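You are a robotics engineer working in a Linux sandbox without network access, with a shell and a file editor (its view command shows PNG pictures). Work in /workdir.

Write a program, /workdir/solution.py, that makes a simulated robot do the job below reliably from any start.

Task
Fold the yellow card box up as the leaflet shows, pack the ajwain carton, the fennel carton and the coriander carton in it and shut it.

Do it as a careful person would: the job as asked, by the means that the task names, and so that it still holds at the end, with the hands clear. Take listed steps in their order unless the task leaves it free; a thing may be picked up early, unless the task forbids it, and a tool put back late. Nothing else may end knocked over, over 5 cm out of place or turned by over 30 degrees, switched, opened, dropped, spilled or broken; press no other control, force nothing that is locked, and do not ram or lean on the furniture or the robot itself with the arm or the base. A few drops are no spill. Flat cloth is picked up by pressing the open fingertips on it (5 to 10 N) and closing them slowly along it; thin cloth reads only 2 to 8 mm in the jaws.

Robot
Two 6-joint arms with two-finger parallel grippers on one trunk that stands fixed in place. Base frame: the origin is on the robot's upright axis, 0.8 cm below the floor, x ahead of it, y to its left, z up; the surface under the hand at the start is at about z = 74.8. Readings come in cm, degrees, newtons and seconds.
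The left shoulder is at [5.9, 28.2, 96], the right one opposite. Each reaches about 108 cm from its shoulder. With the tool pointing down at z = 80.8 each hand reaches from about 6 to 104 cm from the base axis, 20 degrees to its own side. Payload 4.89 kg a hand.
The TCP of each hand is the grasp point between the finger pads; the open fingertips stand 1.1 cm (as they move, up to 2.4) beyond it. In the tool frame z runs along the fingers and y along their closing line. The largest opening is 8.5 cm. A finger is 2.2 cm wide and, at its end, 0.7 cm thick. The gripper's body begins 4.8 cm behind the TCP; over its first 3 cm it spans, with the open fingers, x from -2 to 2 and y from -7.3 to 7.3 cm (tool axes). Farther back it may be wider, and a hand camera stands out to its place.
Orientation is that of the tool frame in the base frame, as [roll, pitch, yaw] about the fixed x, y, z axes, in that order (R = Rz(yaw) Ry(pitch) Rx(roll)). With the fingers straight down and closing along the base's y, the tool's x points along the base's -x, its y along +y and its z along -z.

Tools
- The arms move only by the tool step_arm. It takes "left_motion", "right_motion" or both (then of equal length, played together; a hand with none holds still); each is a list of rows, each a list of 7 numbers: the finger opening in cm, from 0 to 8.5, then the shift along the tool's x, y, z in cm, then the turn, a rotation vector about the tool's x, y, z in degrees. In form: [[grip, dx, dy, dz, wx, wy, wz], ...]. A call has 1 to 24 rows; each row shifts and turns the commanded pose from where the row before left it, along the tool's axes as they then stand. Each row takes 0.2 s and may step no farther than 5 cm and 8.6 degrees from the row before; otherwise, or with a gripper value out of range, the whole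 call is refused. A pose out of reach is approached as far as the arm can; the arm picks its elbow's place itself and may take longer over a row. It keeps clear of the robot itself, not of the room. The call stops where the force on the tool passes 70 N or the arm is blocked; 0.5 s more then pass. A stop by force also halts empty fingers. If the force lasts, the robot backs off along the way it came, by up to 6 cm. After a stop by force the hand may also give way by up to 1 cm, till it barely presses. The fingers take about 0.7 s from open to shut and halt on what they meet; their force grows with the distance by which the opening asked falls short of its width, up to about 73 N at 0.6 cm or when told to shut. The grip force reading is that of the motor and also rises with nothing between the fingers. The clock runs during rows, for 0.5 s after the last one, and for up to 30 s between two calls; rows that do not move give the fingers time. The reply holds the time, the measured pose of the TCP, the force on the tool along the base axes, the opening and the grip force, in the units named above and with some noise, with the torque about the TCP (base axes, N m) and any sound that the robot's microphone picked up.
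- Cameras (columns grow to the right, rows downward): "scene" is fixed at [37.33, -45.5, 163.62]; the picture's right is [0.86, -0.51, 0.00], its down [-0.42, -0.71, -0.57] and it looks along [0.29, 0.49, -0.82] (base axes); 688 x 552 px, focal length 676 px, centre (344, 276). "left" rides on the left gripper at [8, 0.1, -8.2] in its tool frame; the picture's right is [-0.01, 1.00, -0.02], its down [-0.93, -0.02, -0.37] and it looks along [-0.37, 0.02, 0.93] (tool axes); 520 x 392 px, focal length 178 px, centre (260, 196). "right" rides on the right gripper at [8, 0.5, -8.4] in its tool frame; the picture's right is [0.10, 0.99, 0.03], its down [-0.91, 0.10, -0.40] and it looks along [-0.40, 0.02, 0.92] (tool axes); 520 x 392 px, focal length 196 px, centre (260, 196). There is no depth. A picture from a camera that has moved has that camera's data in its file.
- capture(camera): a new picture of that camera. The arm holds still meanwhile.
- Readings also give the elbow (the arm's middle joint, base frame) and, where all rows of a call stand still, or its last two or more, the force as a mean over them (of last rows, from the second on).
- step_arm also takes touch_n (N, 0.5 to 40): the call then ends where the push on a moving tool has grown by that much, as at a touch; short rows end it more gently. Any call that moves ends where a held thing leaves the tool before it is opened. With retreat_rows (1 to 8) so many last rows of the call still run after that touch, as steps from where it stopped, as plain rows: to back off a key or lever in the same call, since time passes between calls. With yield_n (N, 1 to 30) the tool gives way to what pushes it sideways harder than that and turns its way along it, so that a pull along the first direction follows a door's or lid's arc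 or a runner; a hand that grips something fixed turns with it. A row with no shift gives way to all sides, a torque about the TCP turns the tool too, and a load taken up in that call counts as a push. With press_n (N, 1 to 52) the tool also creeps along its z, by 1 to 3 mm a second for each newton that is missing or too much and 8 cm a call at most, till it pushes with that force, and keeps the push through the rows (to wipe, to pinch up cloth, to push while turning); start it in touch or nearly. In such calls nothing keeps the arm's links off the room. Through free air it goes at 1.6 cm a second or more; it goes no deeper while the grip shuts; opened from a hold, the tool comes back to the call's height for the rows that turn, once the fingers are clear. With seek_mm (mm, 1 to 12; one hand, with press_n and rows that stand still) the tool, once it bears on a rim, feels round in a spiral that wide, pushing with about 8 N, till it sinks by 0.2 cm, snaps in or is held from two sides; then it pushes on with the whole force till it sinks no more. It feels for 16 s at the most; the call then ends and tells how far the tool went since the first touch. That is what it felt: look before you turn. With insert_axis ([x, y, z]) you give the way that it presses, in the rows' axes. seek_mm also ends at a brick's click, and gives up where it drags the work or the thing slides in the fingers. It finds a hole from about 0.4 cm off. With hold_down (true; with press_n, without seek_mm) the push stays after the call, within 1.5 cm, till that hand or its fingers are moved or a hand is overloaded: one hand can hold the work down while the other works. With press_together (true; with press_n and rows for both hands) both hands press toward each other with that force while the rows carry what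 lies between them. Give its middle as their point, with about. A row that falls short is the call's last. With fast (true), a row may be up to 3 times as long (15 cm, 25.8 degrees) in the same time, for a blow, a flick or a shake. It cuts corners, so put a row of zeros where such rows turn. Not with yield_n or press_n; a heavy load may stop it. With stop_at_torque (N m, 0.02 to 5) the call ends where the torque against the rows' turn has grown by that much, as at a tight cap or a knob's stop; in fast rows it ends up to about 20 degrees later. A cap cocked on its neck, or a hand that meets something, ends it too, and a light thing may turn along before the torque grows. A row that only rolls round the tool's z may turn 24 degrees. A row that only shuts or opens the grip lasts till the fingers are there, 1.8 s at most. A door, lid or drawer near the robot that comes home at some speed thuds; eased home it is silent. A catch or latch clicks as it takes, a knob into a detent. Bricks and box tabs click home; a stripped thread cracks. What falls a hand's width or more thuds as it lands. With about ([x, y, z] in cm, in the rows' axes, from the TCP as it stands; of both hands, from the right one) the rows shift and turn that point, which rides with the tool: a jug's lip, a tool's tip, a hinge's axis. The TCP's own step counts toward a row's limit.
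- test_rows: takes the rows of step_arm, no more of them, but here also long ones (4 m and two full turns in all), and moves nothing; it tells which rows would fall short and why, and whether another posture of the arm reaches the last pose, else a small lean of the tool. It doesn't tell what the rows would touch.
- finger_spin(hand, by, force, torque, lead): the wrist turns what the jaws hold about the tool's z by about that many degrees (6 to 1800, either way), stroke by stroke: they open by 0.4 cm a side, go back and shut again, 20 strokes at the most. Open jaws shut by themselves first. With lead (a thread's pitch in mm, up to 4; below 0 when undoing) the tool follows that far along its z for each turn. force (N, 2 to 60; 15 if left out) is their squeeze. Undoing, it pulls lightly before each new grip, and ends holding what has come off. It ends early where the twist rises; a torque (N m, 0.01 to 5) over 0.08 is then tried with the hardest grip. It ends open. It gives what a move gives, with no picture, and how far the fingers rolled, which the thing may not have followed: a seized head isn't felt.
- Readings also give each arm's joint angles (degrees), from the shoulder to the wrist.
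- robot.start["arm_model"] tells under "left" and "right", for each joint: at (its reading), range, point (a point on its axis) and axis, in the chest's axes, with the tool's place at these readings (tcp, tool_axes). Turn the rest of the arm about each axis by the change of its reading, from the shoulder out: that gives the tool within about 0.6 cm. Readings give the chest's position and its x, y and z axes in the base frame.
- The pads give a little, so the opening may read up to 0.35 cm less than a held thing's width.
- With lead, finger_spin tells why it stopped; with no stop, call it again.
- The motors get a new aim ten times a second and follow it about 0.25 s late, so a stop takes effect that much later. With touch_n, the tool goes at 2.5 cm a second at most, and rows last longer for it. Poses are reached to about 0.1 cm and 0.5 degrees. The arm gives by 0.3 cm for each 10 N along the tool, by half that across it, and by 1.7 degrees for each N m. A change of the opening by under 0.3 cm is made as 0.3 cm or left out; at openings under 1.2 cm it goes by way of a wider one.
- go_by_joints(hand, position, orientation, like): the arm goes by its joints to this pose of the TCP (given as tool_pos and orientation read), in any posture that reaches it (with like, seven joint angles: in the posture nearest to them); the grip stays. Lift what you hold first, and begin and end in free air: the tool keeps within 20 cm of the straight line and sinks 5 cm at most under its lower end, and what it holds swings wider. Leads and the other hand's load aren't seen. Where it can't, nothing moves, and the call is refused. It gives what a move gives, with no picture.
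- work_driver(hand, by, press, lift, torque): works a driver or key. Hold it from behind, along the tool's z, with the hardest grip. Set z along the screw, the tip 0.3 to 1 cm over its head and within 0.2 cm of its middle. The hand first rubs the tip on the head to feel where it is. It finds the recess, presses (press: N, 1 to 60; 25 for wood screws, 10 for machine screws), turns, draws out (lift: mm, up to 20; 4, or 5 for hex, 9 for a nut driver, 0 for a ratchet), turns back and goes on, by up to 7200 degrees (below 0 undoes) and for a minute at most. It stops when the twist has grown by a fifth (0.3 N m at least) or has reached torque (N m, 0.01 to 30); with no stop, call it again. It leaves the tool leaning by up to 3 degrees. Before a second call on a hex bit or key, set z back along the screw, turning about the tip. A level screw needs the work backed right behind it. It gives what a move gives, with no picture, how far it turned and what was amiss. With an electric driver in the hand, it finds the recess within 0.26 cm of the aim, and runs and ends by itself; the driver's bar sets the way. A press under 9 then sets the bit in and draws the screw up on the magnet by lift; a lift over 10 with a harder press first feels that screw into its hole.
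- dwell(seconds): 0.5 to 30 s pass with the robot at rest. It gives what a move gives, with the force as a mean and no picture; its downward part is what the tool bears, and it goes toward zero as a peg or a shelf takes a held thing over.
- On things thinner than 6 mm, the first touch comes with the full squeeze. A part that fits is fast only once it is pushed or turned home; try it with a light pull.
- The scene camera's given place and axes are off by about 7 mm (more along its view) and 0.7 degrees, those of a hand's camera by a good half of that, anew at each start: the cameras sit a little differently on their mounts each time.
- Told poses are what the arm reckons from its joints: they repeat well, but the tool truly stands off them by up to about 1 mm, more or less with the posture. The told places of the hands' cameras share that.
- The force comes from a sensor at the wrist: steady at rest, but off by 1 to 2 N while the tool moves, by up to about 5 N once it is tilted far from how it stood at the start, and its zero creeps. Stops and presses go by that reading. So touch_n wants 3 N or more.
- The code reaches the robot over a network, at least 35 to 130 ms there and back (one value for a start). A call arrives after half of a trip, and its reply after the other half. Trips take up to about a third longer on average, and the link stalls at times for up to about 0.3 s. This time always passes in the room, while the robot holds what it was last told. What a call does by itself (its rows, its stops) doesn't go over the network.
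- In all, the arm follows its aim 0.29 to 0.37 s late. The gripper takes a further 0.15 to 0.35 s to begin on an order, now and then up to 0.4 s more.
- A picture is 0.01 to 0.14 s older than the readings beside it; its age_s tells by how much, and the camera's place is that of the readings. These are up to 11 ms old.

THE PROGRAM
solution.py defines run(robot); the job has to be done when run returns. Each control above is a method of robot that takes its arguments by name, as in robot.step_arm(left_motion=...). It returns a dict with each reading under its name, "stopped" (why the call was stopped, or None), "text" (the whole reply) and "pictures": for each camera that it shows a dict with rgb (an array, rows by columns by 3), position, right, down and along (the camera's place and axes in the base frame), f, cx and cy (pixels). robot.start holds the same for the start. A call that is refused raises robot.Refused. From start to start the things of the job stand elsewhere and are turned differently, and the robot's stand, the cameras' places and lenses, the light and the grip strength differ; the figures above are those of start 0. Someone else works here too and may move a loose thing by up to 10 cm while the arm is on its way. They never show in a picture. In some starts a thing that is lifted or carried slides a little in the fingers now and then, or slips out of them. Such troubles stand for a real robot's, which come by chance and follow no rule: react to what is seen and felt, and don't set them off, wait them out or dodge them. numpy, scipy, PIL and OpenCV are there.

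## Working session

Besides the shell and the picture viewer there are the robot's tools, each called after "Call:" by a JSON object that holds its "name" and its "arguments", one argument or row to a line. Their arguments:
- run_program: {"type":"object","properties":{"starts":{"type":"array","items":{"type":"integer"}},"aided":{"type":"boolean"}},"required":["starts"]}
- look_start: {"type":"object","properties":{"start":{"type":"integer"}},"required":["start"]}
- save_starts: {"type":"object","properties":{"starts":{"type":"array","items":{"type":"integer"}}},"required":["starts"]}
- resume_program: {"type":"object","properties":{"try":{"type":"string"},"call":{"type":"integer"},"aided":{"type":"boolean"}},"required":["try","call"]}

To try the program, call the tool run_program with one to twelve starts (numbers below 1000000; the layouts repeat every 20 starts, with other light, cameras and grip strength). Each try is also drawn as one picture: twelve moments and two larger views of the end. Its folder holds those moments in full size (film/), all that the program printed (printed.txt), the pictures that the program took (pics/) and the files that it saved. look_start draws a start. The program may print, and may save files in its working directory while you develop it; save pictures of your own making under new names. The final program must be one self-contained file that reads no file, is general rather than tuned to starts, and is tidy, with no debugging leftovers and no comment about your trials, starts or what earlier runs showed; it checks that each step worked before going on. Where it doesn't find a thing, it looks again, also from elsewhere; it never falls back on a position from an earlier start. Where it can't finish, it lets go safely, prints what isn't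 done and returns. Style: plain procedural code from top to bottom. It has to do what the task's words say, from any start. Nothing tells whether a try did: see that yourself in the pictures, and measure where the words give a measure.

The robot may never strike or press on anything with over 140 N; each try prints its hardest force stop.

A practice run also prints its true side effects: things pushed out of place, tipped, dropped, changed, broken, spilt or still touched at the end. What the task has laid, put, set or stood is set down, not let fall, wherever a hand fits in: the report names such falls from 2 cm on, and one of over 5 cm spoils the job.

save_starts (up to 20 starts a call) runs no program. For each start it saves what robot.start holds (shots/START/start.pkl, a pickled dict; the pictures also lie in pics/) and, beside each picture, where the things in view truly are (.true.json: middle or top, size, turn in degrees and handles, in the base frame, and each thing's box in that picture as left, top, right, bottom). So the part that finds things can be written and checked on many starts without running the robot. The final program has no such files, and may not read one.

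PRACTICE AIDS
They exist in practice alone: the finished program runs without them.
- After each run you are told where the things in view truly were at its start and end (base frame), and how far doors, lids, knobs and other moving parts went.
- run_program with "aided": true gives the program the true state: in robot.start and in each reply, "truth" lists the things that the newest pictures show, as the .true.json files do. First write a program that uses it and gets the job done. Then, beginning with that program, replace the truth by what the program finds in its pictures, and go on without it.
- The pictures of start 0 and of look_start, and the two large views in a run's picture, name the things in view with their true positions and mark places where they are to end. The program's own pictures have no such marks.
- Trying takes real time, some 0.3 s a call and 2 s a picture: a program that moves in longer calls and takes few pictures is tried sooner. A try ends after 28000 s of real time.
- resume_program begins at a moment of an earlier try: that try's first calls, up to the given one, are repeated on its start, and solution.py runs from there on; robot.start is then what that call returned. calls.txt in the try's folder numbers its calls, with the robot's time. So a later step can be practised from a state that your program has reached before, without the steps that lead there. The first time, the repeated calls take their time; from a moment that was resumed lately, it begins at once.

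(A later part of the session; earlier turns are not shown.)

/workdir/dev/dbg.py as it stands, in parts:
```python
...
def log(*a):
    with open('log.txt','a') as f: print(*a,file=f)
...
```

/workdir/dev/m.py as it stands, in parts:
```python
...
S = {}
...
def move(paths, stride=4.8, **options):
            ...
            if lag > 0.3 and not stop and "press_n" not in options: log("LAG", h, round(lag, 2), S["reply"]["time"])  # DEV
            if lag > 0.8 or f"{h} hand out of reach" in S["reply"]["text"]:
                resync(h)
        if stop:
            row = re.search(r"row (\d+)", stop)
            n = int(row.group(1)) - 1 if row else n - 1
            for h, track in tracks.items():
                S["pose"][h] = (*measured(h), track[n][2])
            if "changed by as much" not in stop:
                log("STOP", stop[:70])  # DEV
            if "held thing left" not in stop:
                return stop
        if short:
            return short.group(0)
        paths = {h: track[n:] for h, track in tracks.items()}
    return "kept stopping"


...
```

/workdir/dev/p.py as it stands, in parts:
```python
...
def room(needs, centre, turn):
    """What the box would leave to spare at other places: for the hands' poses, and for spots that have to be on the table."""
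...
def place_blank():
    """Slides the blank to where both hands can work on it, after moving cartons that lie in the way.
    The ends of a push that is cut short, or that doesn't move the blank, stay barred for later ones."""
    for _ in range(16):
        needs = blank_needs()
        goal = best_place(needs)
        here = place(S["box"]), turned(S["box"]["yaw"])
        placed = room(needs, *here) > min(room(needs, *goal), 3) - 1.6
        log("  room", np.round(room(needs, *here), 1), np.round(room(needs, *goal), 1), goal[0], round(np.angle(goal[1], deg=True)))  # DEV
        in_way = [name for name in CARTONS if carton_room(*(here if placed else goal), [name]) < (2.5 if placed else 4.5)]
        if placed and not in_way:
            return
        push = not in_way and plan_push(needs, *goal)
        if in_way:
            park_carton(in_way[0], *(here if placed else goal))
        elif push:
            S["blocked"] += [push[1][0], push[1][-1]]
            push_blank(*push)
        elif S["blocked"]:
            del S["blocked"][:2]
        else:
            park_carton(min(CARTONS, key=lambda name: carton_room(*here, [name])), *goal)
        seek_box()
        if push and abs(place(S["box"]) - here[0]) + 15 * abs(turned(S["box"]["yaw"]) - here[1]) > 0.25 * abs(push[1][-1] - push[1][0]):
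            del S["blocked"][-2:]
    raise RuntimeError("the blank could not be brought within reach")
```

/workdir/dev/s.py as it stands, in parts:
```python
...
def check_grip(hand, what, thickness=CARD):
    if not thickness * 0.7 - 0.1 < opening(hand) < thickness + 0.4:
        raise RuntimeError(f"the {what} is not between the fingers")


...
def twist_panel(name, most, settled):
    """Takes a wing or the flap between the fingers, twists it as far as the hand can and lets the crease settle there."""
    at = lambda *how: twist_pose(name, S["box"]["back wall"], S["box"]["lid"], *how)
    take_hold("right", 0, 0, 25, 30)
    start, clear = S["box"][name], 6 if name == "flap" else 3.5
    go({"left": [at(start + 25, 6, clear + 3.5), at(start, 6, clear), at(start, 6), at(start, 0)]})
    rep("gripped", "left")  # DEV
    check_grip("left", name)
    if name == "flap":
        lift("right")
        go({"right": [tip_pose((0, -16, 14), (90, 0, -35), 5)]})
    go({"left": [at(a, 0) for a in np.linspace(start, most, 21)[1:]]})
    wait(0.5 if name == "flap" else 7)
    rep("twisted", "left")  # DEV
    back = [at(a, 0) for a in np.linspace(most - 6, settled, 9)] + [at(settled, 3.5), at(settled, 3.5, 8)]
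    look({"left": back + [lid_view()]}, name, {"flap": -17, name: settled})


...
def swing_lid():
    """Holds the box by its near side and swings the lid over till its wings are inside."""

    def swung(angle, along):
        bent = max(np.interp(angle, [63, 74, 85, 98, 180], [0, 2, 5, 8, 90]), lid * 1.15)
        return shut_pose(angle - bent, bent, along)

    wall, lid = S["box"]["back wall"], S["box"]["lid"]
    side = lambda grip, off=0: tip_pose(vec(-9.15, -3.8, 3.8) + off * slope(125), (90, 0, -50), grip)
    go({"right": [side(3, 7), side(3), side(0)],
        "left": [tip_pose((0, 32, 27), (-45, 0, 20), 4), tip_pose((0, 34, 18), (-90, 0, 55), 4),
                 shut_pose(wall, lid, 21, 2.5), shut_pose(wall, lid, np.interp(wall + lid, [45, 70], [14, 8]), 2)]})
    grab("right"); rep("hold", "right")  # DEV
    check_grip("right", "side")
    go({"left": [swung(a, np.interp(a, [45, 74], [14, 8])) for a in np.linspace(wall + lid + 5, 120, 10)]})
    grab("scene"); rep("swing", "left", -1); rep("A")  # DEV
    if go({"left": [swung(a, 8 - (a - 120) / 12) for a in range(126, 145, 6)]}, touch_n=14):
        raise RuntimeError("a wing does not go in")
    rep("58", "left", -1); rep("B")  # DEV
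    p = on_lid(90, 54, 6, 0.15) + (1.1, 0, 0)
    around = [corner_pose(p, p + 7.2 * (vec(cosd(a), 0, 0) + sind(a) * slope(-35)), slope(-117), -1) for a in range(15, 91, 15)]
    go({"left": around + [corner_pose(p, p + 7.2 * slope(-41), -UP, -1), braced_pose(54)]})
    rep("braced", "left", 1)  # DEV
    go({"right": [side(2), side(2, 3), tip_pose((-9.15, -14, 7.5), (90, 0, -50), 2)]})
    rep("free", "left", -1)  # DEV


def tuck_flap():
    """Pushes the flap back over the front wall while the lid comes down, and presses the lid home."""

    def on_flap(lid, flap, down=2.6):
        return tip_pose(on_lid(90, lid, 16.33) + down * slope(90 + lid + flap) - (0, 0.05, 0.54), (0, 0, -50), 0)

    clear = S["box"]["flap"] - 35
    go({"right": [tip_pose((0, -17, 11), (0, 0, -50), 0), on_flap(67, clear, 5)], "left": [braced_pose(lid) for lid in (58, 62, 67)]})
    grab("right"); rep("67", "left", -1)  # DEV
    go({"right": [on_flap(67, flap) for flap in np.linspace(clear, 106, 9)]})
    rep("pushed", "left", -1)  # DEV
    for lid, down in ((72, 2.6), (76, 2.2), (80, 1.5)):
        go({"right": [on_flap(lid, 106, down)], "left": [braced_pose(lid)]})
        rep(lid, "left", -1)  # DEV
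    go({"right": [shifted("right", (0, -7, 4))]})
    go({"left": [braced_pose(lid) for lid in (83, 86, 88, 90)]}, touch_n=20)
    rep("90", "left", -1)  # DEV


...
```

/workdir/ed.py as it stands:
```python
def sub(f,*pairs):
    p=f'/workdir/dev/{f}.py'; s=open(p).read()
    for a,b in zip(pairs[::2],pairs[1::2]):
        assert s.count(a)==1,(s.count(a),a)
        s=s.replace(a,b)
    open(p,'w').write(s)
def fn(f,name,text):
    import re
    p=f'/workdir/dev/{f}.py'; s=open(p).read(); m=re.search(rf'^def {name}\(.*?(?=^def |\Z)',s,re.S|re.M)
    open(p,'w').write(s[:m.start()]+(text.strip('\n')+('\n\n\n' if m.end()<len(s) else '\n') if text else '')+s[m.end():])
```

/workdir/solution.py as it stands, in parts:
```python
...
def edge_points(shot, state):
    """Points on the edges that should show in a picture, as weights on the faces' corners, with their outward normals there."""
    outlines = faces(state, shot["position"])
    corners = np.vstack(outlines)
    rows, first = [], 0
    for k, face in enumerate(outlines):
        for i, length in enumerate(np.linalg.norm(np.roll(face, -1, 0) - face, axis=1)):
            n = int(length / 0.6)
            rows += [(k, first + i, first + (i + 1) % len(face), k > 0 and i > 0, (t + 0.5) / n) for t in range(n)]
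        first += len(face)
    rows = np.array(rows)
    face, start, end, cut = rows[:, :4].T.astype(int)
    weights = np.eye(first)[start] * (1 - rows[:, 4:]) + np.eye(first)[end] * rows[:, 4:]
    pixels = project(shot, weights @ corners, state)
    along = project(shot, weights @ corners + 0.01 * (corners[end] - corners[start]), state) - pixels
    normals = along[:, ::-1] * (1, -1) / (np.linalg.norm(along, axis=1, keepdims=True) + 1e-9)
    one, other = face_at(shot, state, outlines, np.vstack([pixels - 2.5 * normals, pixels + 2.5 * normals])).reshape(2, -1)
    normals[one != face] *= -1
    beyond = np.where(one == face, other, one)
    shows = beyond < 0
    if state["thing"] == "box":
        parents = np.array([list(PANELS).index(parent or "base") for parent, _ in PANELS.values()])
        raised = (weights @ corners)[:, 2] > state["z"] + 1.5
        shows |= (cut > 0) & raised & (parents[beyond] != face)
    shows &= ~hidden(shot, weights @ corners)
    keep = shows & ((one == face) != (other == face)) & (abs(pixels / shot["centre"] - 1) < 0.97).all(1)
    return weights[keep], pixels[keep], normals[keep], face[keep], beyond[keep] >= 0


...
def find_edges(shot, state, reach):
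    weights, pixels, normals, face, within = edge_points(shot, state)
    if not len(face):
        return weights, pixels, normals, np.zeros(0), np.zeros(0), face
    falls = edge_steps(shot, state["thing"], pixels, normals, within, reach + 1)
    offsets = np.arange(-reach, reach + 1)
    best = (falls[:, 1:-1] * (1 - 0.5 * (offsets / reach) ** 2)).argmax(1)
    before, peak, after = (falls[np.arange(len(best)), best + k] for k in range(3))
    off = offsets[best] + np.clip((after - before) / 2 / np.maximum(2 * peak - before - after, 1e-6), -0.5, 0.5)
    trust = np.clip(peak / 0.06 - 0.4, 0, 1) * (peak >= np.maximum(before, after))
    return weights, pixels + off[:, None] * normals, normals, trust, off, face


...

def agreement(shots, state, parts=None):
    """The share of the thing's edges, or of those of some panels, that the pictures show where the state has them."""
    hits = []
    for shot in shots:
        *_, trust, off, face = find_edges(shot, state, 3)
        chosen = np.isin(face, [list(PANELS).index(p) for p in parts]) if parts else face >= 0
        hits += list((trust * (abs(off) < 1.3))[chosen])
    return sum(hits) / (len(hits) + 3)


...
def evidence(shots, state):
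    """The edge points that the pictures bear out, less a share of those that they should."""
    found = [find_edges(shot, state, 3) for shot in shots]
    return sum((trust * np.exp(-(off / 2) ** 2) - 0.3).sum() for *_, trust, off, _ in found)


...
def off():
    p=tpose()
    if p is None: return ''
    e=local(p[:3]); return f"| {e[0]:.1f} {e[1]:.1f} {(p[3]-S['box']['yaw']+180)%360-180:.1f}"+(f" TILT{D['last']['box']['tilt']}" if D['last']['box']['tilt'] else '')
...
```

```bash
cd /workdir; cat > /tmp/e.py <<'E'
exec(open('/workdir/ed.py').read())
sub('s','''    check_grip("left", name)
    if name == "flap":''','''    check_grip("left", name)
    S["box"].update({"back wall": 41, "lid": 0.5})
    if name == "flap":''',
'''{"flap": -17, name: settled})''','''{"back wall": 37, "flap": -17, name: settled})''',
'''np.interp(wall + lid, [45, 70], [14, 8]), 2)]})''','''np.interp(wall + lid, [24, 34, 45, 70], [19, 14, 14, 8]), 2)]})''',
'''for lid in (83, 86, 88, 90)]''','''for lid in (83, 86, 88)]''')
sub('p','''    for _ in range(16):
        needs''','''    for tries in range(16):
        needs''','''min(room(needs, *goal), 3) - 1.6
''','''min(room(needs, *goal), 3) - 1.5 - 0.08 * tries
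''')
sub('m','''            if "changed by as much" not in stop:
                log("STOP", stop[:70])  # DEV
''','''            if "changed by as much" not in stop: log("STOP", stop[:70])  # DEV
''')
E
python3 /tmp/e.py; grep -h -E " 90 l|^[0-9]+ 80 l" runs/06[01]_*/log.txt | cut -c1-100 | awk '{printf "%s%s", $0, (NR%2?"  ||  ":"\n")}' | cut -c1-170; grep -h -B3 -A4 "righted" runs/061_start{28,43}/log.txt | cut -c1-130
```

```text
840 80 l 0.08 2.68 6.18 g6.7 F1,6,7 f=105 | -0.0 -0.1 -0.2  ||  843 90 l 0.01 2.37 4.91 g6.6 F0,-1,4 bw=87 l=93 | -0.1 -0.3 -0.2
646 80 l -0.08 2.68 6.16 g6.7 F-1,7,7 f=104 | -0.0 -0.0 -0.2  ||  649 90 l -0.09 2.39 4.84 g6.7 F2,1,3 bw=88 l=94 | -0.0 -0.2 -0.3
650 80 l -0.22 2.72 6.03 g6.7 F-3,9,10 l=84 f=102 | 0.0 -0.0 -0.1  ||  654 90 l -0.24 2.35 4.82 g6.6 F-1,1,2 bw=88 l=94 | 0.0 -0.4 -0.4
612 80 l -0.20 2.59 6.11 g6.6 F-1,7,9 f=107 | -0.0 -0.2 0.2  ||  615 90 l -0.18 2.35 4.97 g6.6 F-1,2,6 bw=90 l=91 | -0.0 -0.2 0.3
679 80 l -0.03 2.84 6.02 g6.7 F0,6,7 f=101 | 0.0 0.1 -0.3  ||  682 90 l 0.03 2.62 5.13 g6.6 F1,0,-0 l=94 | 0.0 -0.1 -0.2
730 80 l 0.08 2.72 6.04 g6.7 F-1,9,7 f=104 | 0.1 -0.1 -0.4  ||  732 90 l -0.05 2.34 4.73 g6.7 F-2,0,3 bw=88 l=95 | 0.1 -0.4 -0.4
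617 80 l -0.14 2.87 5.98 g6.6 F-1,6,6 f=103 | 0.1 0.0 -0.1  ||  619 90 l -0.19 2.51 4.76 g6.6 F1,-1,2 bw=88 l=94 | 0.1 -0.2 -0.1
631 80 l -0.08 2.47 6.16 g7.1 F-0,3,2 f=98 | -0.1 0.1 -0.2  ||  634 90 l -0.11 2.39 4.79 g6.7 F-0,-0,3 bw=88 l=95 | -0.0 -0.3 0.0
609 80 l -0.21 2.64 6.19 g6.7 F-2,8,7 l=83 f=109 | -0.0 -0.1 -0.1  ||  612 90 l -0.23 2.34 4.95 g6.6 F0,1,3 bw=90 l=91 | -0.1 -0.3 0.0
831 80 l -0.01 2.89 6.24 g6.8 F-2,6,1 l=84 f=101 | 0.2 0.1 -0.7  ||  834 90 l 0.01 2.51 5.29 g6.7 F-1,-1,3 l=90 f=89 | 0.2 -0.2 -1.1
639 80 l -0.21 2.37 6.26 g7.2 F-1,9,3 f=108 | 0.0 -0.0 0.1  ||  643 90 l -0.13 2.39 5.18 g6.6 F-2,1,6 bw=89 l=89 f=91 | 0.1 -0.3 -0.2
689 80 l -0.05 2.76 5.91 g6.8 F-1,9,5  | -0.0 0.1 0.1  ||  692 90 l -0.06 2.38 4.77 g6.7 F-1,-1,3 l=95 | -0.0 -0.4 -0.2
744 80 l -0.11 2.67 6.22 g6.8 F-3,4,11 f=107 | 0.0 -0.1 -0.1  ||  747 90 l -0.11 2.51 4.75 g6.6 F-1,0,2 bw=88 l=95 | 0.0 -0.2 -0.2
681 80 l -0.14 2.75 6.08 g6.7 F-1,9,10 f=102 | 0.1 -0.0 0.1  ||  684 90 l -0.16 2.35 4.78 g6.6 F-1,-0,3 bw=88 l=95 | 0.1 -0.4 0.4
579 80 l -0.07 2.73 6.06 g6.8 F-1,6,8 f=99 | 0.1 -0.0 -0.7  ||  583 90 l 0.01 2.70 5.10 g6.5 F2,0,2 l=92 f=88 | 0.2 -0.1 -0.7
665 80 l -0.02 2.66 6.16 g6.6 F-2,8,9 f=105 | 0.1 -0.1 -0.2  ||  668 90 l -0.03 2.32 4.84 g6.6 F-0,0,4 bw=88 l=94 | 0.0 -0.4 -0.6
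710 80 l -0.18 2.68 6.24 g6.7 F-3,5,6 f=106 | -0.0 -0.1 -0.1  ||  713 90 l -0.17 2.44 5.17 g6.7 F-1,-0,5 bw=89 l=90 f=90 | -0.0 -0.2 -0.1
540 80 l -0.01 2.80 6.02 g6.6 F-2,3,8 f=97 | 0.0 -0.0 0.1  ||  543 90 l -0.01 2.67 4.75 g6.6 F-0,-0,4 bw=88 l=95 | 0.0 -0.0 0.1
685 80 l -0.14 2.88 6.00 g6.5 F-1,8,8 f=102 | 0.1 -0.0 -0.1  ||  688 90 l -0.17 2.57 4.73 g6.5 F-1,1,4 bw=88 l=94 | 0.0 -0.3 -0.2
581 80 l -0.12 2.74 6.15 g6.7 F-2,11,8 f=103 | 0.0 -0.1 0.4  ||  584 90 l -0.09 2.41 5.02 g6.6 F1,4,6 bw=90 l=90 f=91 | 0.0 -0.2 -0.1
285 look32 box a0.73 at 55.8,22.9,9 err 0.0 -0.0 0.0 -0.1 fw48/48 wt15/15 fs68/69 ns70/69 iw-1/1
292 side held l 9.88 2.34 2.05 g0.3 F-1,-0,2 fw=48 wt=15 iw=1 ffe=69 nfe=70 | -0.0 0.0 0.1
293 76 r -4.77 -10.18 8.09 g8.5 F0,-1,-2 fw=77 wt=19 ffe=84 ns=65 nfe=83 | -0.1 0.1 -0.5
296 righted l 9.22 2.41 2.07 g0.3 F-2,-2,13 fs=90 ffe=89 | 0.0 0.1 -0.5
297 82 r -4.02 -9.09 8.15 g7.2 F-3,-2,-0 fw=84 ns=87 nfe=89 | 0.0 0.1 -0.4
299 87 r -4.27 -6.12 5.63 g6.0 F-1,1,5 fw=90 wt=70 iw=12 ns=90 | 0.0 0.2 -0.7
302 swung r -2.78 -5.26 5.47 g5.6 F-1,-2,2 wt=75 iw=8 | 0.0 0.2 -0.3
312 pinched r -2.73 -5.89 1.77 g2.8 F1,3,4 wt=98 iw=50 | 0.0 0.2 -0.3
--
384 look37 box a0.70 at 72.9,5.0,4 err 0.1 0.0 0.1 0.1 fw49/48 wt17/15 iw-2/1 fs71/70 ns70/70
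391 side held l 9.80 2.45 2.06 g0.3 F-1,-1,-0 fw=47 wt=15 iw=1 ffe=70 nfe=70 | -0.0 0.1 -0.3
393 76 r -4.79 -10.18 8.08 g8.5 F2,-2,-1 fw=78 ffe=85 nfe=85 | -0.1 0.2 -0.7
396 righted l 9.14 2.54 2.13 g0.3 F-4,0,15 fs=90 ffe=89 | -0.1 0.2 -0.5
398 82 r -3.99 -9.22 8.13 g7.3 F1,-1,-1 fw=83 wt=19 ns=89 nfe=89 | -0.1 0.2 -0.5
401 87 r -4.28 -6.27 5.55 g6.0 F-0,-1,5 fw=90 wt=72 iw=11 | 0.0 0.3 -0.8
404 swung r -2.78 -5.31 5.39 g5.6 F-2,-1,3 wt=76 iw=8 | 0.0 0.3 -0.8
415 pinched r -2.73 -5.97 1.71 g2.9 F1,3,3 wt=98 iw=53 | 0.0 0.2 -0.5
```

```bash
cd /workdir; cat > /tmp/e.py <<'E'
exec(open('/workdir/ed.py').read())
fn('v','agreement','''
def agreement(shots, state):
    """The share of the thing's edges that the pictures show where the state has them."""
    found = [find_edges(shot, state, 3) for shot in shots]
    hits = np.concatenate([trust * (abs(off) < 1.3) for *_, trust, off in found])
    return hits.sum() / (len(hits) + 3)
''')
sub('v','''    return weights[keep], pixels[keep], normals[keep], face[keep], beyond[keep] >= 0''','''    return weights[keep], pixels[keep], normals[keep], beyond[keep] >= 0''',
'''    weights, pixels, normals, face, within = edge_points(shot, state)
    if not len(face):
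        return weights, pixels, normals, np.zeros(0), np.zeros(0), face
''','''    """For each edge point: its weights, where the picture has it, its normal, how clear it is and how many pixels off."""
    weights, pixels, normals, within = edge_points(shot, state)
    if not len(pixels):
        return weights, pixels, normals, np.zeros(0), np.zeros(0)
''','normals, trust, off, face\n','normals, trust, off\n','for *_, trust, off, _ in found','for *_, trust, off in found')
sub('m','import re\n\nimport numpy as np\nimport cv2\n','''"""Folds the yellow card box in the leaflet's order, packs the three spice cartons in it and shuts it."""
import re

import cv2
import numpy as np
''','S = {}\n','# What is known so far: the newest readings, the commanded poses, the box, the cartons and the table.\nS = {}\n')
E
python3 /tmp/e.py; ./fin; python3 -m pyflakes solution.py 2>&1 | head; cp solution.py sol_a.py
```

```text
1436 lines; longest 146
python3.13: No module named pyflakes
```

Call:
{"name": "run_program", "arguments": {
  "starts": [100,101,103,104,105,106,107,109,111,113,118,119]
}}

```text
start 100: the program ran to its end; ended at 608 s after 295 calls; force stops 0; side effects: none; picture: runs/063_start100/film.png
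truly, at the start (base frame, cm): yellow card box middle [68.0, 10.9, 74.9], turned -12.0 degrees; ajwain carton middle [63.7, -15.2, 75.9], turned 126.0 degrees; yellow card box inside top [68.0, 11.0, 75.1], turned -12.0 degrees; fennel carton middle [72.9, -29.4, 75.9], turned 29.0 degrees; coriander carton middle [61.9, -26.1, 75.9], turned -106.0 degrees; yellow card box left side middle [56.7, 13.3, 74.9], turned to 0.0 degrees (shut 90.0, open 0.0); yellow card box left back ear middle [59.0, 24.1, 74.9], turned to 0.0 degrees (shut 90.0, open 0.0); yellow card box left front ear middle [54.3, 2.3, 74.9], turned to -0.0 degrees (shut 90.0, open 0.0); yellow card box back wall middle [70.3, 21.7, 74.9], turned to -0.0 degrees (shut 90.0, open 0.0); yellow card box left lid wing middle [62.2, 34.5, 74.9], turned to 0.0 degrees (shut 90.0, open 0.0); yellow card box front wall middle [65.7, 0.0, 74.9], turned to -0.0 degrees (shut 90.0, open 0.0); yellow card box wall top middle [65.1, -2.6, 74.9], turned to -0.0 degrees (shut 90.0, open 0.0); yellow card box lid middle [72.5, 32.0, 74.9], turned to 0.0 degrees (shut 90.0, open 0.0); yellow card box inner wall middle [64.5, -5.3, 74.9], turned to 0.0 degrees (shut 90.0, open 0.0); yellow card box right side middle [79.3, 8.5, 74.9], turned to 0.0 degrees (shut 90.0, open 0.0); yellow card box right back ear middle [81.6, 19.3, 74.9], turned to 0.0 degrees (shut 90.0, open 0.0)
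truly, at the end (base frame, cm): yellow card box back wall middle [66.2, 22.5, 77.3], turned to 87.4 degrees (shut 90.0, open 0.0); yellow card box lid middle [66.8, 14.5, 79.6], turned to 93.5 degrees (shut 90.0, open 0.0); yellow card box left lid wing middle [58.1, 13.6, 77.7], turned to 88.6 degrees (shut 90.0, open 0.0); yellow card box left side middle [57.7, 13.1, 77.3], turned to 89.8 degrees (shut 90.0, open 0.0); yellow card box right side middle [75.9, 14.5, 77.3], turned to 89.9 degrees (shut 90.0, open 0.0); yellow card box wall top middle [67.4, 5.5, 79.7], turned to 88.2 degrees (shut 90.0, open 0.0); yellow card box inner wall middle [67.4, 5.9, 77.4], turned to 90.9 degrees (shut 90.0, open 0.0); yellow card box front wall middle [67.5, 5.1, 77.3], turned to 89.4 degrees (shut 90.0, open 0.0)
truly, parts that move: yellow card box left side turns from 90 (shut) to 0 (open) degrees: 0 at the start, 0 to 136 on the way, 89.8 at the end; yellow card box left back ear turns from 90 (shut) to 0 (open) degrees: 0 at the start, -3.2 to 138.8 on the way, 89.4 at the end; yellow card box left front ear turns from 90 (shut) to 0 (open) degrees: -0 at the start, -3.2 to 137.4 on the way, 89.6 at the end; yellow card box back wall turns from 90 (shut) to 0 (open) degrees: -0 at the start, -0.4 to 90.5 on the way, 87.4 at the end; yellow card box left lid wing turns from 90 (shut) to 0 (open) degrees: 0 at the start, -0.6 to 151 on the way, 88.6 at the end; yellow card box front wall turns from 90 (shut) to 0 (open) degrees: -0 at the start, -0 to 96 on the way, 89.4 at the end; yellow card box wall top turns from 90 (shut) to 0 (open) degrees: -0 at the start, -0 to 98.7 on the way, 88.2 at the end; yellow card box lid turns from 90 (shut) to 0 (open) degrees: 0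 at the start, -1.2 to 93.5 on the way, 93.5 at the end
The box is folded, packed and shut.

start 101: the program ran to its end; ended at 631 s after 329 calls; force stops 0; side effects: none; picture: runs/063_start101/film.png
truly, at the start (base frame, cm): yellow card box middle [62.5, 1.1, 73.2], turned -3.0 degrees; ajwain carton middle [60.8, -36.1, 74.1], turned -145.0 degrees; yellow card box inside top [62.5, 1.3, 73.4], turned -3.0 degrees; fennel carton middle [51.7, -32.6, 74.1], turned 45.0 degrees; coriander carton middle [75.1, -25.5, 74.1], turned 135.0 degrees; yellow card box left side middle [51.0, 1.8, 73.2], turned to 0.0 degrees (shut 90.0, open 0.0); yellow card box left back ear middle [51.6, 12.8, 73.2], turned to 0.0 degrees (shut 90.0, open 0.0); yellow card box back wall middle [63.2, 12.1, 73.2], turned to -0.0 degrees (shut 90.0, open 0.0); yellow card box left front ear middle [50.3, -9.5, 73.2], turned to -0.0 degrees (shut 90.0, open 0.0); yellow card box front wall middle [61.9, -10.0, 73.2], turned to -0.0 degrees (shut 90.0, open 0.0); yellow card box wall top middle [61.7, -12.7, 73.2], turned to -0.0 degrees (shut 90.0, open 0.0); yellow card box right side middle [74.0, 0.4, 73.2], turned to 0.0 degrees (shut 90.0, open 0.0); yellow card box inner wall middle [61.5, -15.4, 73.2], turned to 0.0 degrees (shut 90.0, open 0.0); yellow card box right back ear middle [74.7, 11.4, 73.2], turned to 0.0 degrees (shut 90.0, open 0.0); yellow card box left lid wing middle [53.2, 23.6, 73.2], turned to 0.0 degrees (shut 90.0, open 0.0); yellow card box lid middle [63.8, 22.7, 73.2], turned to 0.0 degrees (shut 90.0, open 0.0)
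truly, at the end (base frame, cm): yellow card box inside top [62.7, 3.8, 73.4], turned -1.0 degrees; yellow card box back wall middle [62.9, 12.3, 75.6], turned to 87.5 degrees (shut 90.0, open 0.0); yellow card box wall top middle [62.5, -4.8, 78.0], turned to 89.0 degrees (shut 90.0, open 0.0); yellow card box lid middle [62.7, 4.3, 77.8], turned to 94.3 degrees (shut 90.0, open 0.0); yellow card box front wall middle [62.5, -5.1, 75.6], turned to 89.4 degrees (shut 90.0, open 0.0); yellow card box left lid wing middle [54.0, 4.3, 75.9], turned to 88.8 degrees (shut 90.0, open 0.0); yellow card box inner wall middle [62.5, -4.4, 75.7], turned to 90.1 degrees (shut 90.0, open 0.0)
truly, parts that move: yellow card box left side turns from 90 (shut) to 0 (open) degrees: 0 at the start, 0 to 136.2 on the way, 90.1 at the end; yellow card box left back ear turns from 90 (shut) to 0 (open) degrees: 0 at the start, -3.4 to 136.8 on the way, 89.4 at the end; yellow card box back wall turns from 90 (shut) to 0 (open) degrees: -0 at the start, -0.4 to 90.5 on the way, 87.5 at the end; yellow card box left front ear turns from 90 (shut) to 0 (open) degrees: -0 at the start, -3.5 to 136 on the way, 89.6 at the end; yellow card box front wall turns from 90 (shut) to 0 (open) degrees: -0 at the start, -0 to 96.2 on the way, 89.4 at the end; yellow card box wall top turns from 90 (shut) to 0 (open) degrees: -0 at the start, -0.3 to 97.6 on the way, 89 at the end; yellow card box right side turns from 90 (shut) to 0 (open) degrees: 0 at the start, 0 to 135.7 on the way, 89.7 at the end; yellow card box inner wall turns from 90 (shut) to 0 (open) degrees: 0 at the start, -0.2 to 108.8 on the way, 90.1 at the end
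The box is folded, packed and shut.

start 103: the program ran to its end; ended at 704 s after 391 calls; force stops 0; side effects: none; picture: runs/063_start103/film.png
truly, at the start (base frame, cm): yellow card box middle [75.7, 17.5, 74.8], turned 4.0 degrees; ajwain carton middle [57.1, -14.6, 75.8], turned 77.0 degrees; yellow card box inside top [75.7, 17.6, 75.0], turned 4.0 degrees; fennel carton middle [68.4, -11.8, 75.8], turned -6.0 degrees; coriander carton middle [90.4, -15.9, 75.8], turned -146.0 degrees; yellow card box left lid wing middle [63.8, 38.7, 74.8], turned to 0.0 degrees (shut 90.0, open 0.0); yellow card box left back ear middle [63.5, 27.8, 74.8], turned to 0.0 degrees (shut 90.0, open 0.0); yellow card box lid middle [74.4, 39.1, 74.8], turned to 0.0 degrees (shut 90.0, open 0.0); yellow card box back wall middle [75.0, 28.5, 74.8], turned to -0.0 degrees (shut 90.0, open 0.0); yellow card box lid flap middle [73.8, 49.1, 74.8], turned to 0.0 degrees (shut 90.0, open 0.0); yellow card box left side middle [64.2, 16.8, 74.8], turned to 0.0 degrees (shut 90.0, open 0.0); yellow card box right lid wing middle [84.9, 40.0, 74.8], turned to 0.0 degrees (shut 90.0, open 0.0); yellow card box right back ear middle [86.6, 29.2, 74.8], turned to 0.0 degrees (shut 90.0, open 0.0); yellow card box left front ear middle [64.9, 5.5, 74.8], turned to -0.0 degrees (shut 90.0, open 0.0); yellow card box right side middle [87.3, 18.2, 74.8], turned to 0.0 degrees (shut 90.0, open 0.0); yellow card box front wall middle [76.4, 6.4, 74.8], turned to -0.0 degrees (shut 90.0, open 0.0)
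truly, at the end (base frame, cm): yellow card box back wall middle [70.5, 13.3, 77.2], turned to 87.1 degrees (shut 90.0, open 0.0); yellow card box lid middle [71.9, 5.4, 80.0], turned to 89.9 degrees (shut 90.0, open 0.0); yellow card box left lid wing middle [63.3, 3.5, 78.2], turned to 88.3 degrees (shut 90.0, open 0.0)
truly, parts that move: yellow card box left lid wing turns from 90 (shut) to 0 (open) degrees: 0 at the start, -0.3 to 150.2 on the way, 88.3 at the end; yellow card box left back ear turns from 90 (shut) to 0 (open) degrees: 0 at the start, -2.2 to 136.3 on the way, 89.4 at the end; yellow card box lid turns from 90 (shut) to 0 (open) degrees: 0 at the start, -1.2 to 89.9 on the way, 89.9 at the end; yellow card box back wall turns from 90 (shut) to 0 (open) degrees: -0 at the start, -0.4 to 90.5 on the way, 87.1 at the end; yellow card box lid flap turns from 90 (shut) to 0 (open) degrees: 0 at the start, -40.7 to 107.8 on the way, 89 at the end; yellow card box left side turns from 90 (shut) to 0 (open) degrees: 0 at the start, 0 to 135.5 on the way, 89.7 at the end; yellow card box right lid wing turns from 90 (shut) to 0 (open) degrees: 0 at the start, -0.4 to 151 on the way, 88.9 at the end; yellow card box right back ear turns from 90 (shut) to 0 (open) degrees: 0 at the start, -2.9 to 135.6 on the way, 89.4 at the end
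The box is folded, packed and shut.

start 104: the program ran to its end; ended at 996 s after 563 calls; force stops 0; side effects: none; picture: runs/063_start104/film.png
truly, at the start (base frame, cm): yellow card box middle [65.1, 18.0, 74.5], turned 57.0 degrees; ajwain carton middle [53.3, -6.6, 75.6], turned 34.0 degrees; yellow card box inside top [65.0, 18.1, 74.7], turned 57.0 degrees; fennel carton middle [70.8, -9.4, 75.6], turned 157.0 degrees; coriander carton middle [53.0, -27.6, 75.6], turned 162.0 degrees; yellow card box right back ear middle [62.2, 33.7, 74.5], turned to 0.0 degrees (shut 90.0, open 0.0); yellow card box right side middle [71.4, 27.7, 74.5], turned to -0.0 degrees (shut 90.0, open 0.0); yellow card box back wall middle [55.8, 24.1, 74.5], turned to -0.0 degrees (shut 90.0, open 0.0); yellow card box right lid wing middle [52.5, 38.8, 74.5], turned to 0.0 degrees (shut 90.0, open 0.0); yellow card box lid middle [47.0, 29.8, 74.5], turned to -0.0 degrees (shut 90.0, open 0.0); yellow card box right front ear middle [80.8, 21.6, 74.5], turned to -0.0 degrees (shut 90.0, open 0.0); yellow card box front wall middle [74.4, 12.0, 74.5], turned to -0.0 degrees (shut 90.0, open 0.0); yellow card box left back ear middle [49.6, 14.3, 74.5], turned to 0.0 degrees (shut 90.0, open 0.0); yellow card box left side middle [58.8, 8.3, 74.5], turned to 0.0 degrees (shut 90.0, open 0.0); yellow card box wall top middle [76.7, 10.5, 74.5], turned to -0.0 degrees (shut 90.0, open 0.0); yellow card box left lid wing middle [41.0, 21.1, 74.5], turned to 0.0 degrees (shut 90.0, open 0.0)
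truly, at the end (base frame, cm): yellow card box middle [61.7, 19.4, 74.5], turned 1.0 degrees; ajwain carton middle [67.2, 20.2, 75.9], turned 89.0 degrees; yellow card box inside top [61.7, 19.6, 74.7], turned 1.0 degrees; fennel carton middle [56.2, 20.3, 75.9], turned -88.0 degrees; coriander carton middle [61.7, 20.3, 75.9], turned -89.0 degrees; yellow card box lid flap middle [61.6, 25.6, 95.2], turned to 41.5 degrees (shut 90.0, open 0.0); yellow card box lid middle [61.6, 29.1, 86.2], turned to 52.7 degrees (shut 90.0, open 0.0); yellow card box left lid wing middle [52.9, 27.1, 86.1], turned to 88.9 degrees (shut 90.0, open 0.0); yellow card box right lid wing middle [70.3, 27.4, 86.1], turned to 89.1 degrees (shut 90.0, open 0.0); yellow card box left back ear middle [55.2, 27.8, 76.9], turned to 87.1 degrees (shut 90.0, open 0.0); yellow card box back wall middle [61.6, 29.6, 76.4], turned to 51.0 degrees (shut 90.0, open 0.0); yellow card box left side middle [52.6, 19.3, 77.0], turned to 90.0 degrees (shut 90.0, open 0.0); yellow card box right side middle [70.9, 19.5, 77.0], turned to 89.7 degrees (shut 90.0, open 0.0); yellow card box wall top middle [61.8, 11.0, 79.4], turned to 88.5 degrees (shut 90.0, open 0.0); yellow card box inner wall middle [61.8, 11.4, 77.0], turned to 90.6 degrees (shut 90.0, open 0.0); yellow card box front wall middle [61.8, 10.7, 77.0], turned to 89.4 degrees (shut 90.0, open 0.0)
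truly, parts that move: yellow card box right back ear turns from 90 (shut) to 0 (open) degrees: 0 at the start, -1.9 to 135.8 on the way, 86.8 at the end; yellow card box right side turns from 90 (shut) to 0 (open) degrees: -0 at the start, -0 to 135.3 on the way, 89.7 at the end; yellow card box back wall turns from 90 (shut) to 0 (open) degrees: -0 at the start, -0.3 to 90.5 on the way, 51 at the end; yellow card box right lid wing turns from 90 (shut) to 0 (open) degrees: 0 at the start, -0.4 to 151.7 on the way, 89.1 at the end; yellow card box lid turns from 90 (shut) to 0 (open) degrees: -0 at the start, -1.3 to 87.3 on the way, 52.7 at the end; yellow card box right front ear turns from 90 (shut) to 0 (open) degrees: -0 at the start, -1.9 to 136.3 on the way, 89.6 at the end; yellow card box front wall turns from 90 (shut) to 0 (open) degrees: -0 at the start, -0 to 96.7 on the way, 89.4 at the end; yellow card box left back ear turns from 90 (shut) to 0 (open) degrees: 0 at the start, -4.3 to 137.1 on the way, 87.1 at the end
While trying to shut the lid: the lid does not stay shut.
While trying to shut the lid: a wing does not go in.
While trying to shut the lid: a wing does not go in.
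While trying to shut the lid: a wing does not go in.
Not done: shut the lid.

start 105: the program ran to its end; ended at 717 s after 369 calls; force stops 0; side effects: none; picture: runs/063_start105/film.png
truly, at the start (base frame, cm): yellow card box middle [65.2, 32.6, 73.3], turned -7.0 degrees; ajwain carton middle [54.1, 7.3, 74.2], turned -105.0 degrees; yellow card box inside top [65.2, 32.7, 73.4], turned -7.0 degrees; fennel carton middle [59.1, -6.4, 74.2], turned 87.0 degrees; coriander carton middle [87.5, -0.8, 74.2], turned -56.0 degrees; yellow card box back wall middle [66.6, 43.5, 73.3], turned to -0.0 degrees (shut 90.0, open 0.0); yellow card box lid middle [67.9, 54.0, 73.3], turned to 0.0 degrees (shut 90.0, open 0.0); yellow card box right back ear middle [78.0, 42.0, 73.3], turned to 0.0 degrees (shut 90.0, open 0.0); yellow card box left back ear middle [55.1, 45.0, 73.3], turned to 0.0 degrees (shut 90.0, open 0.0); yellow card box right lid wing middle [78.4, 53.0, 73.3], turned to 0.0 degrees (shut 90.0, open 0.0); yellow card box left lid wing middle [57.5, 55.7, 73.3], turned to 0.0 degrees (shut 90.0, open 0.0); yellow card box right side middle [76.6, 31.1, 73.3], turned to 0.0 degrees (shut 90.0, open 0.0); yellow card box left side middle [53.7, 34.0, 73.3], turned to 0.0 degrees (shut 90.0, open 0.0); yellow card box lid flap middle [69.2, 64.0, 73.3], turned to 0.0 degrees (shut 90.0, open 0.0); leaflet middle [96.0, 45.1, 86.4], turned -81.0 degrees; yellow card box front wall middle [63.7, 21.6, 73.3], turned to -0.0 degrees (shut 90.0, open 0.0)
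truly, at the end (base frame, cm): yellow card box left back ear middle [56.2, 26.4, 75.7], turned to 89.4 degrees (shut 90.0, open 0.0); yellow card box back wall middle [62.6, 27.1, 75.7], turned to 87.1 degrees (shut 90.0, open 0.0); yellow card box lid middle [63.0, 19.1, 78.6], turned to 89.5 degrees (shut 90.0, open 0.0); yellow card box left lid wing middle [54.3, 18.3, 76.7], turned to 88.0 degrees (shut 90.0, open 0.0); yellow card box left side middle [53.9, 18.0, 75.7], turned to 89.8 degrees (shut 90.0, open 0.0); yellow card box right side middle [72.2, 18.8, 75.7], turned to 89.7 degrees (shut 90.0, open 0.0); yellow card box wall top middle [63.4, 10.0, 78.1], turned to 88.9 degrees (shut 90.0, open 0.0); yellow card box lid flap middle [63.4, 10.9, 77.1], turned to 89.2 degrees (shut 90.0, open 0.0); yellow card box inner wall middle [63.4, 10.4, 75.7], turned to 90.2 degrees (shut 90.0, open 0.0); yellow card box front wall middle [63.4, 9.7, 75.7], turned to 89.4 degrees (shut 90.0, open 0.0); leaflet middle [96.0, 45.1, 86.4], turned -81.0 degrees
truly, parts that move: yellow card box back wall turns from 90 (shut) to 0 (open) degrees: -0 at the start, -0 to 90.5 on the way, 87.1 at the end; yellow card box lid turns from 90 (shut) to 0 (open) degrees: 0 at the start, -1.7 to 89.5 on the way, 89.5 at the end; yellow card box right back ear turns from 90 (shut) to 0 (open) degrees: 0 at the start, -2.3 to 135.6 on the way, 89.4 at the end; yellow card box left back ear turns from 90 (shut) to 0 (open) degrees: 0 at the start, -3.4 to 137.6 on the way, 89.4 at the end; yellow card box right lid wing turns from 90 (shut) to 0 (open) degrees: 0 at the start, -0.3 to 151.2 on the way, 88.3 at the end; yellow card box left lid wing turns from 90 (shut) to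 0 (open) degrees: 0 at the start, -0.1 to 150.6 on the way, 88 at the end; yellow card box right side turns from 90 (shut) to 0 (open) degrees: 0 at the start, 0 to 135.5 on the way, 89.7 at the end; yellow card box left side turns from 90 (shut) to 0 (open) degrees: 0 at the start, 0 to 136.1 on the way, 89.8 at the end
The box is folded, packed and shut.

start 106: the program ran to its end; ended at 709 s after 377 calls; force stops 0; side effects: none; picture: runs/063_start106/film.png
truly, at the start (base frame, cm): yellow card box middle [66.5, 5.5, 74.7], turned -4.0 degrees; ajwain carton middle [66.1, -24.1, 75.7], turned -17.0 degrees; yellow card box inside top [66.6, 5.7, 74.9], turned -4.0 degrees; fennel carton middle [48.3, -14.8, 75.7], turned -10.0 degrees; coriander carton middle [76.2, -17.1, 75.7], turned 58.0 degrees; yellow card box lid middle [68.2, 27.1, 74.7], turned to 0.0 degrees (shut 90.0, open 0.0); yellow card box back wall middle [67.4, 16.6, 74.7], turned to -0.0 degrees (shut 90.0, open 0.0); yellow card box left lid wing middle [57.7, 28.2, 74.7], turned to 0.0 degrees (shut 90.0, open 0.0); yellow card box left back ear middle [55.9, 17.4, 74.7], turned to 0.0 degrees (shut 90.0, open 0.0); yellow card box right lid wing middle [78.7, 26.6, 74.7], turned to 0.0 degrees (shut 90.0, open 0.0); yellow card box right back ear middle [78.9, 15.6, 74.7], turned to 0.0 degrees (shut 90.0, open 0.0); yellow card box lid flap middle [69.0, 37.2, 74.7], turned to 0.0 degrees (shut 90.0, open 0.0); yellow card box left side middle [55.0, 6.4, 74.7], turned to 0.0 degrees (shut 90.0, open 0.0); yellow card box right side middle [78.1, 4.6, 74.7], turned to 0.0 degrees (shut 90.0, open 0.0); leaflet middle [94.6, 6.0, 87.8], turned -87.0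 degrees; yellow card box front wall middle [65.7, -5.5, 74.7], turned to -0.0 degrees (shut 90.0, open 0.0)
truly, at the end (base frame, cm): yellow card box back wall middle [64.6, 15.6, 77.1], turned to 87.3 degrees (shut 90.0, open 0.0); yellow card box lid middle [64.9, 7.5, 79.6], turned to 92.0 degrees (shut 90.0, open 0.0); yellow card box left lid wing middle [56.1, 6.9, 77.8], turned to 88.4 degrees (shut 90.0, open 0.0); yellow card box left side middle [55.7, 6.5, 77.1], turned to 89.6 degrees (shut 90.0, open 0.0)
truly, parts that move: yellow card box lid turns from 90 (shut) to 0 (open) degrees: 0 at the start, -1.3 to 92 on the way, 92 at the end; yellow card box back wall turns from 90 (shut) to 0 (open) degrees: -0 at the start, -0.1 to 90.5 on the way, 87.3 at the end; yellow card box left lid wing turns from 90 (shut) to 0 (open) degrees: 0 at the start, -0.1 to 151.5 on the way, 88.4 at the end; yellow card box left back ear turns from 90 (shut) to 0 (open) degrees: 0 at the start, -3.8 to 136.8 on the way, 89.4 at the end; yellow card box right lid wing turns from 90 (shut) to 0 (open) degrees: 0 at the start, -0.4 to 151.3 on the way, 88.3 at the end; yellow card box right back ear turns from 90 (shut) to 0 (open) degrees: 0 at the start, -3.8 to 134.7 on the way, 89.4 at the end; yellow card box lid flap turns from 90 (shut) to 0 (open) degrees: 0 at the start, -40.6 to 109.6 on the way, 87.5 at the end; yellow card box left side turns from 90 (shut) to 0 (open) degrees: 0 at the start, 0 to 136.3 on the way, 89.6 at the end
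The box is folded, packed and shut.

start 107: the program ran to its end; ended at 582 s after 299 calls; force stops 0; side effects: none; picture: runs/063_start107/film.png
truly, at the start (base frame, cm): yellow card box middle [68.3, 8.0, 74.8], turned -17.0 degrees; ajwain carton middle [50.0, -15.7, 75.7], turned -168.0 degrees; yellow card box inside top [68.4, 8.2, 74.9], turned -17.0 degrees; fennel carton middle [57.3, -42.6, 75.7], turned -62.0 degrees; coriander carton middle [64.8, -33.4, 75.7], turned -177.0 degrees; yellow card box left side middle [57.3, 11.4, 74.8], turned to 0.0 degrees (shut 90.0, open 0.0); yellow card box left front ear middle [54.0, 0.7, 74.8], turned to -0.0 degrees (shut 90.0, open 0.0); yellow card box left back ear middle [60.5, 22.0, 74.8], turned to 0.0 degrees (shut 90.0, open 0.0); yellow card box front wall middle [65.1, -2.6, 74.8], turned to -0.0 degrees (shut 90.0, open 0.0); yellow card box back wall middle [71.6, 18.6, 74.8], turned to -0.0 degrees (shut 90.0, open 0.0); yellow card box wall top middle [64.3, -5.2, 74.8], turned to -0.0 degrees (shut 90.0, open 0.0); yellow card box inner wall middle [63.5, -7.8, 74.8], turned to 0.0 degrees (shut 90.0, open 0.0); yellow card box left lid wing middle [64.7, 32.1, 74.8], turned to 0.0 degrees (shut 90.0, open 0.0); yellow card box right side middle [79.4, 4.6, 74.8], turned to 0.0 degrees (shut 90.0, open 0.0); yellow card box lid middle [74.7, 28.7, 74.8], turned to 0.0 degrees (shut 90.0, open 0.0); yellow card box right front ear middle [76.1, -6.1, 74.8], turned to -0.0 degrees (shut 90.0, open 0.0)
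truly, at the end (base frame, cm): yellow card box inside top [66.6, 9.3, 74.9], turned 4.0 degrees; yellow card box back wall middle [66.0, 17.9, 77.2], turned to 87.4 degrees (shut 90.0, open 0.0); yellow card box lid middle [66.6, 9.9, 79.5], turned to 93.3 degrees (shut 90.0, open 0.0); yellow card box left lid wing middle [57.9, 8.9, 77.6], turned to 88.9 degrees (shut 90.0, open 0.0); yellow card box left side middle [57.5, 8.5, 77.2], turned to 90.1 degrees (shut 90.0, open 0.0); yellow card box right side middle [75.7, 9.8, 77.2], turned to 90.2 degrees (shut 90.0, open 0.0)
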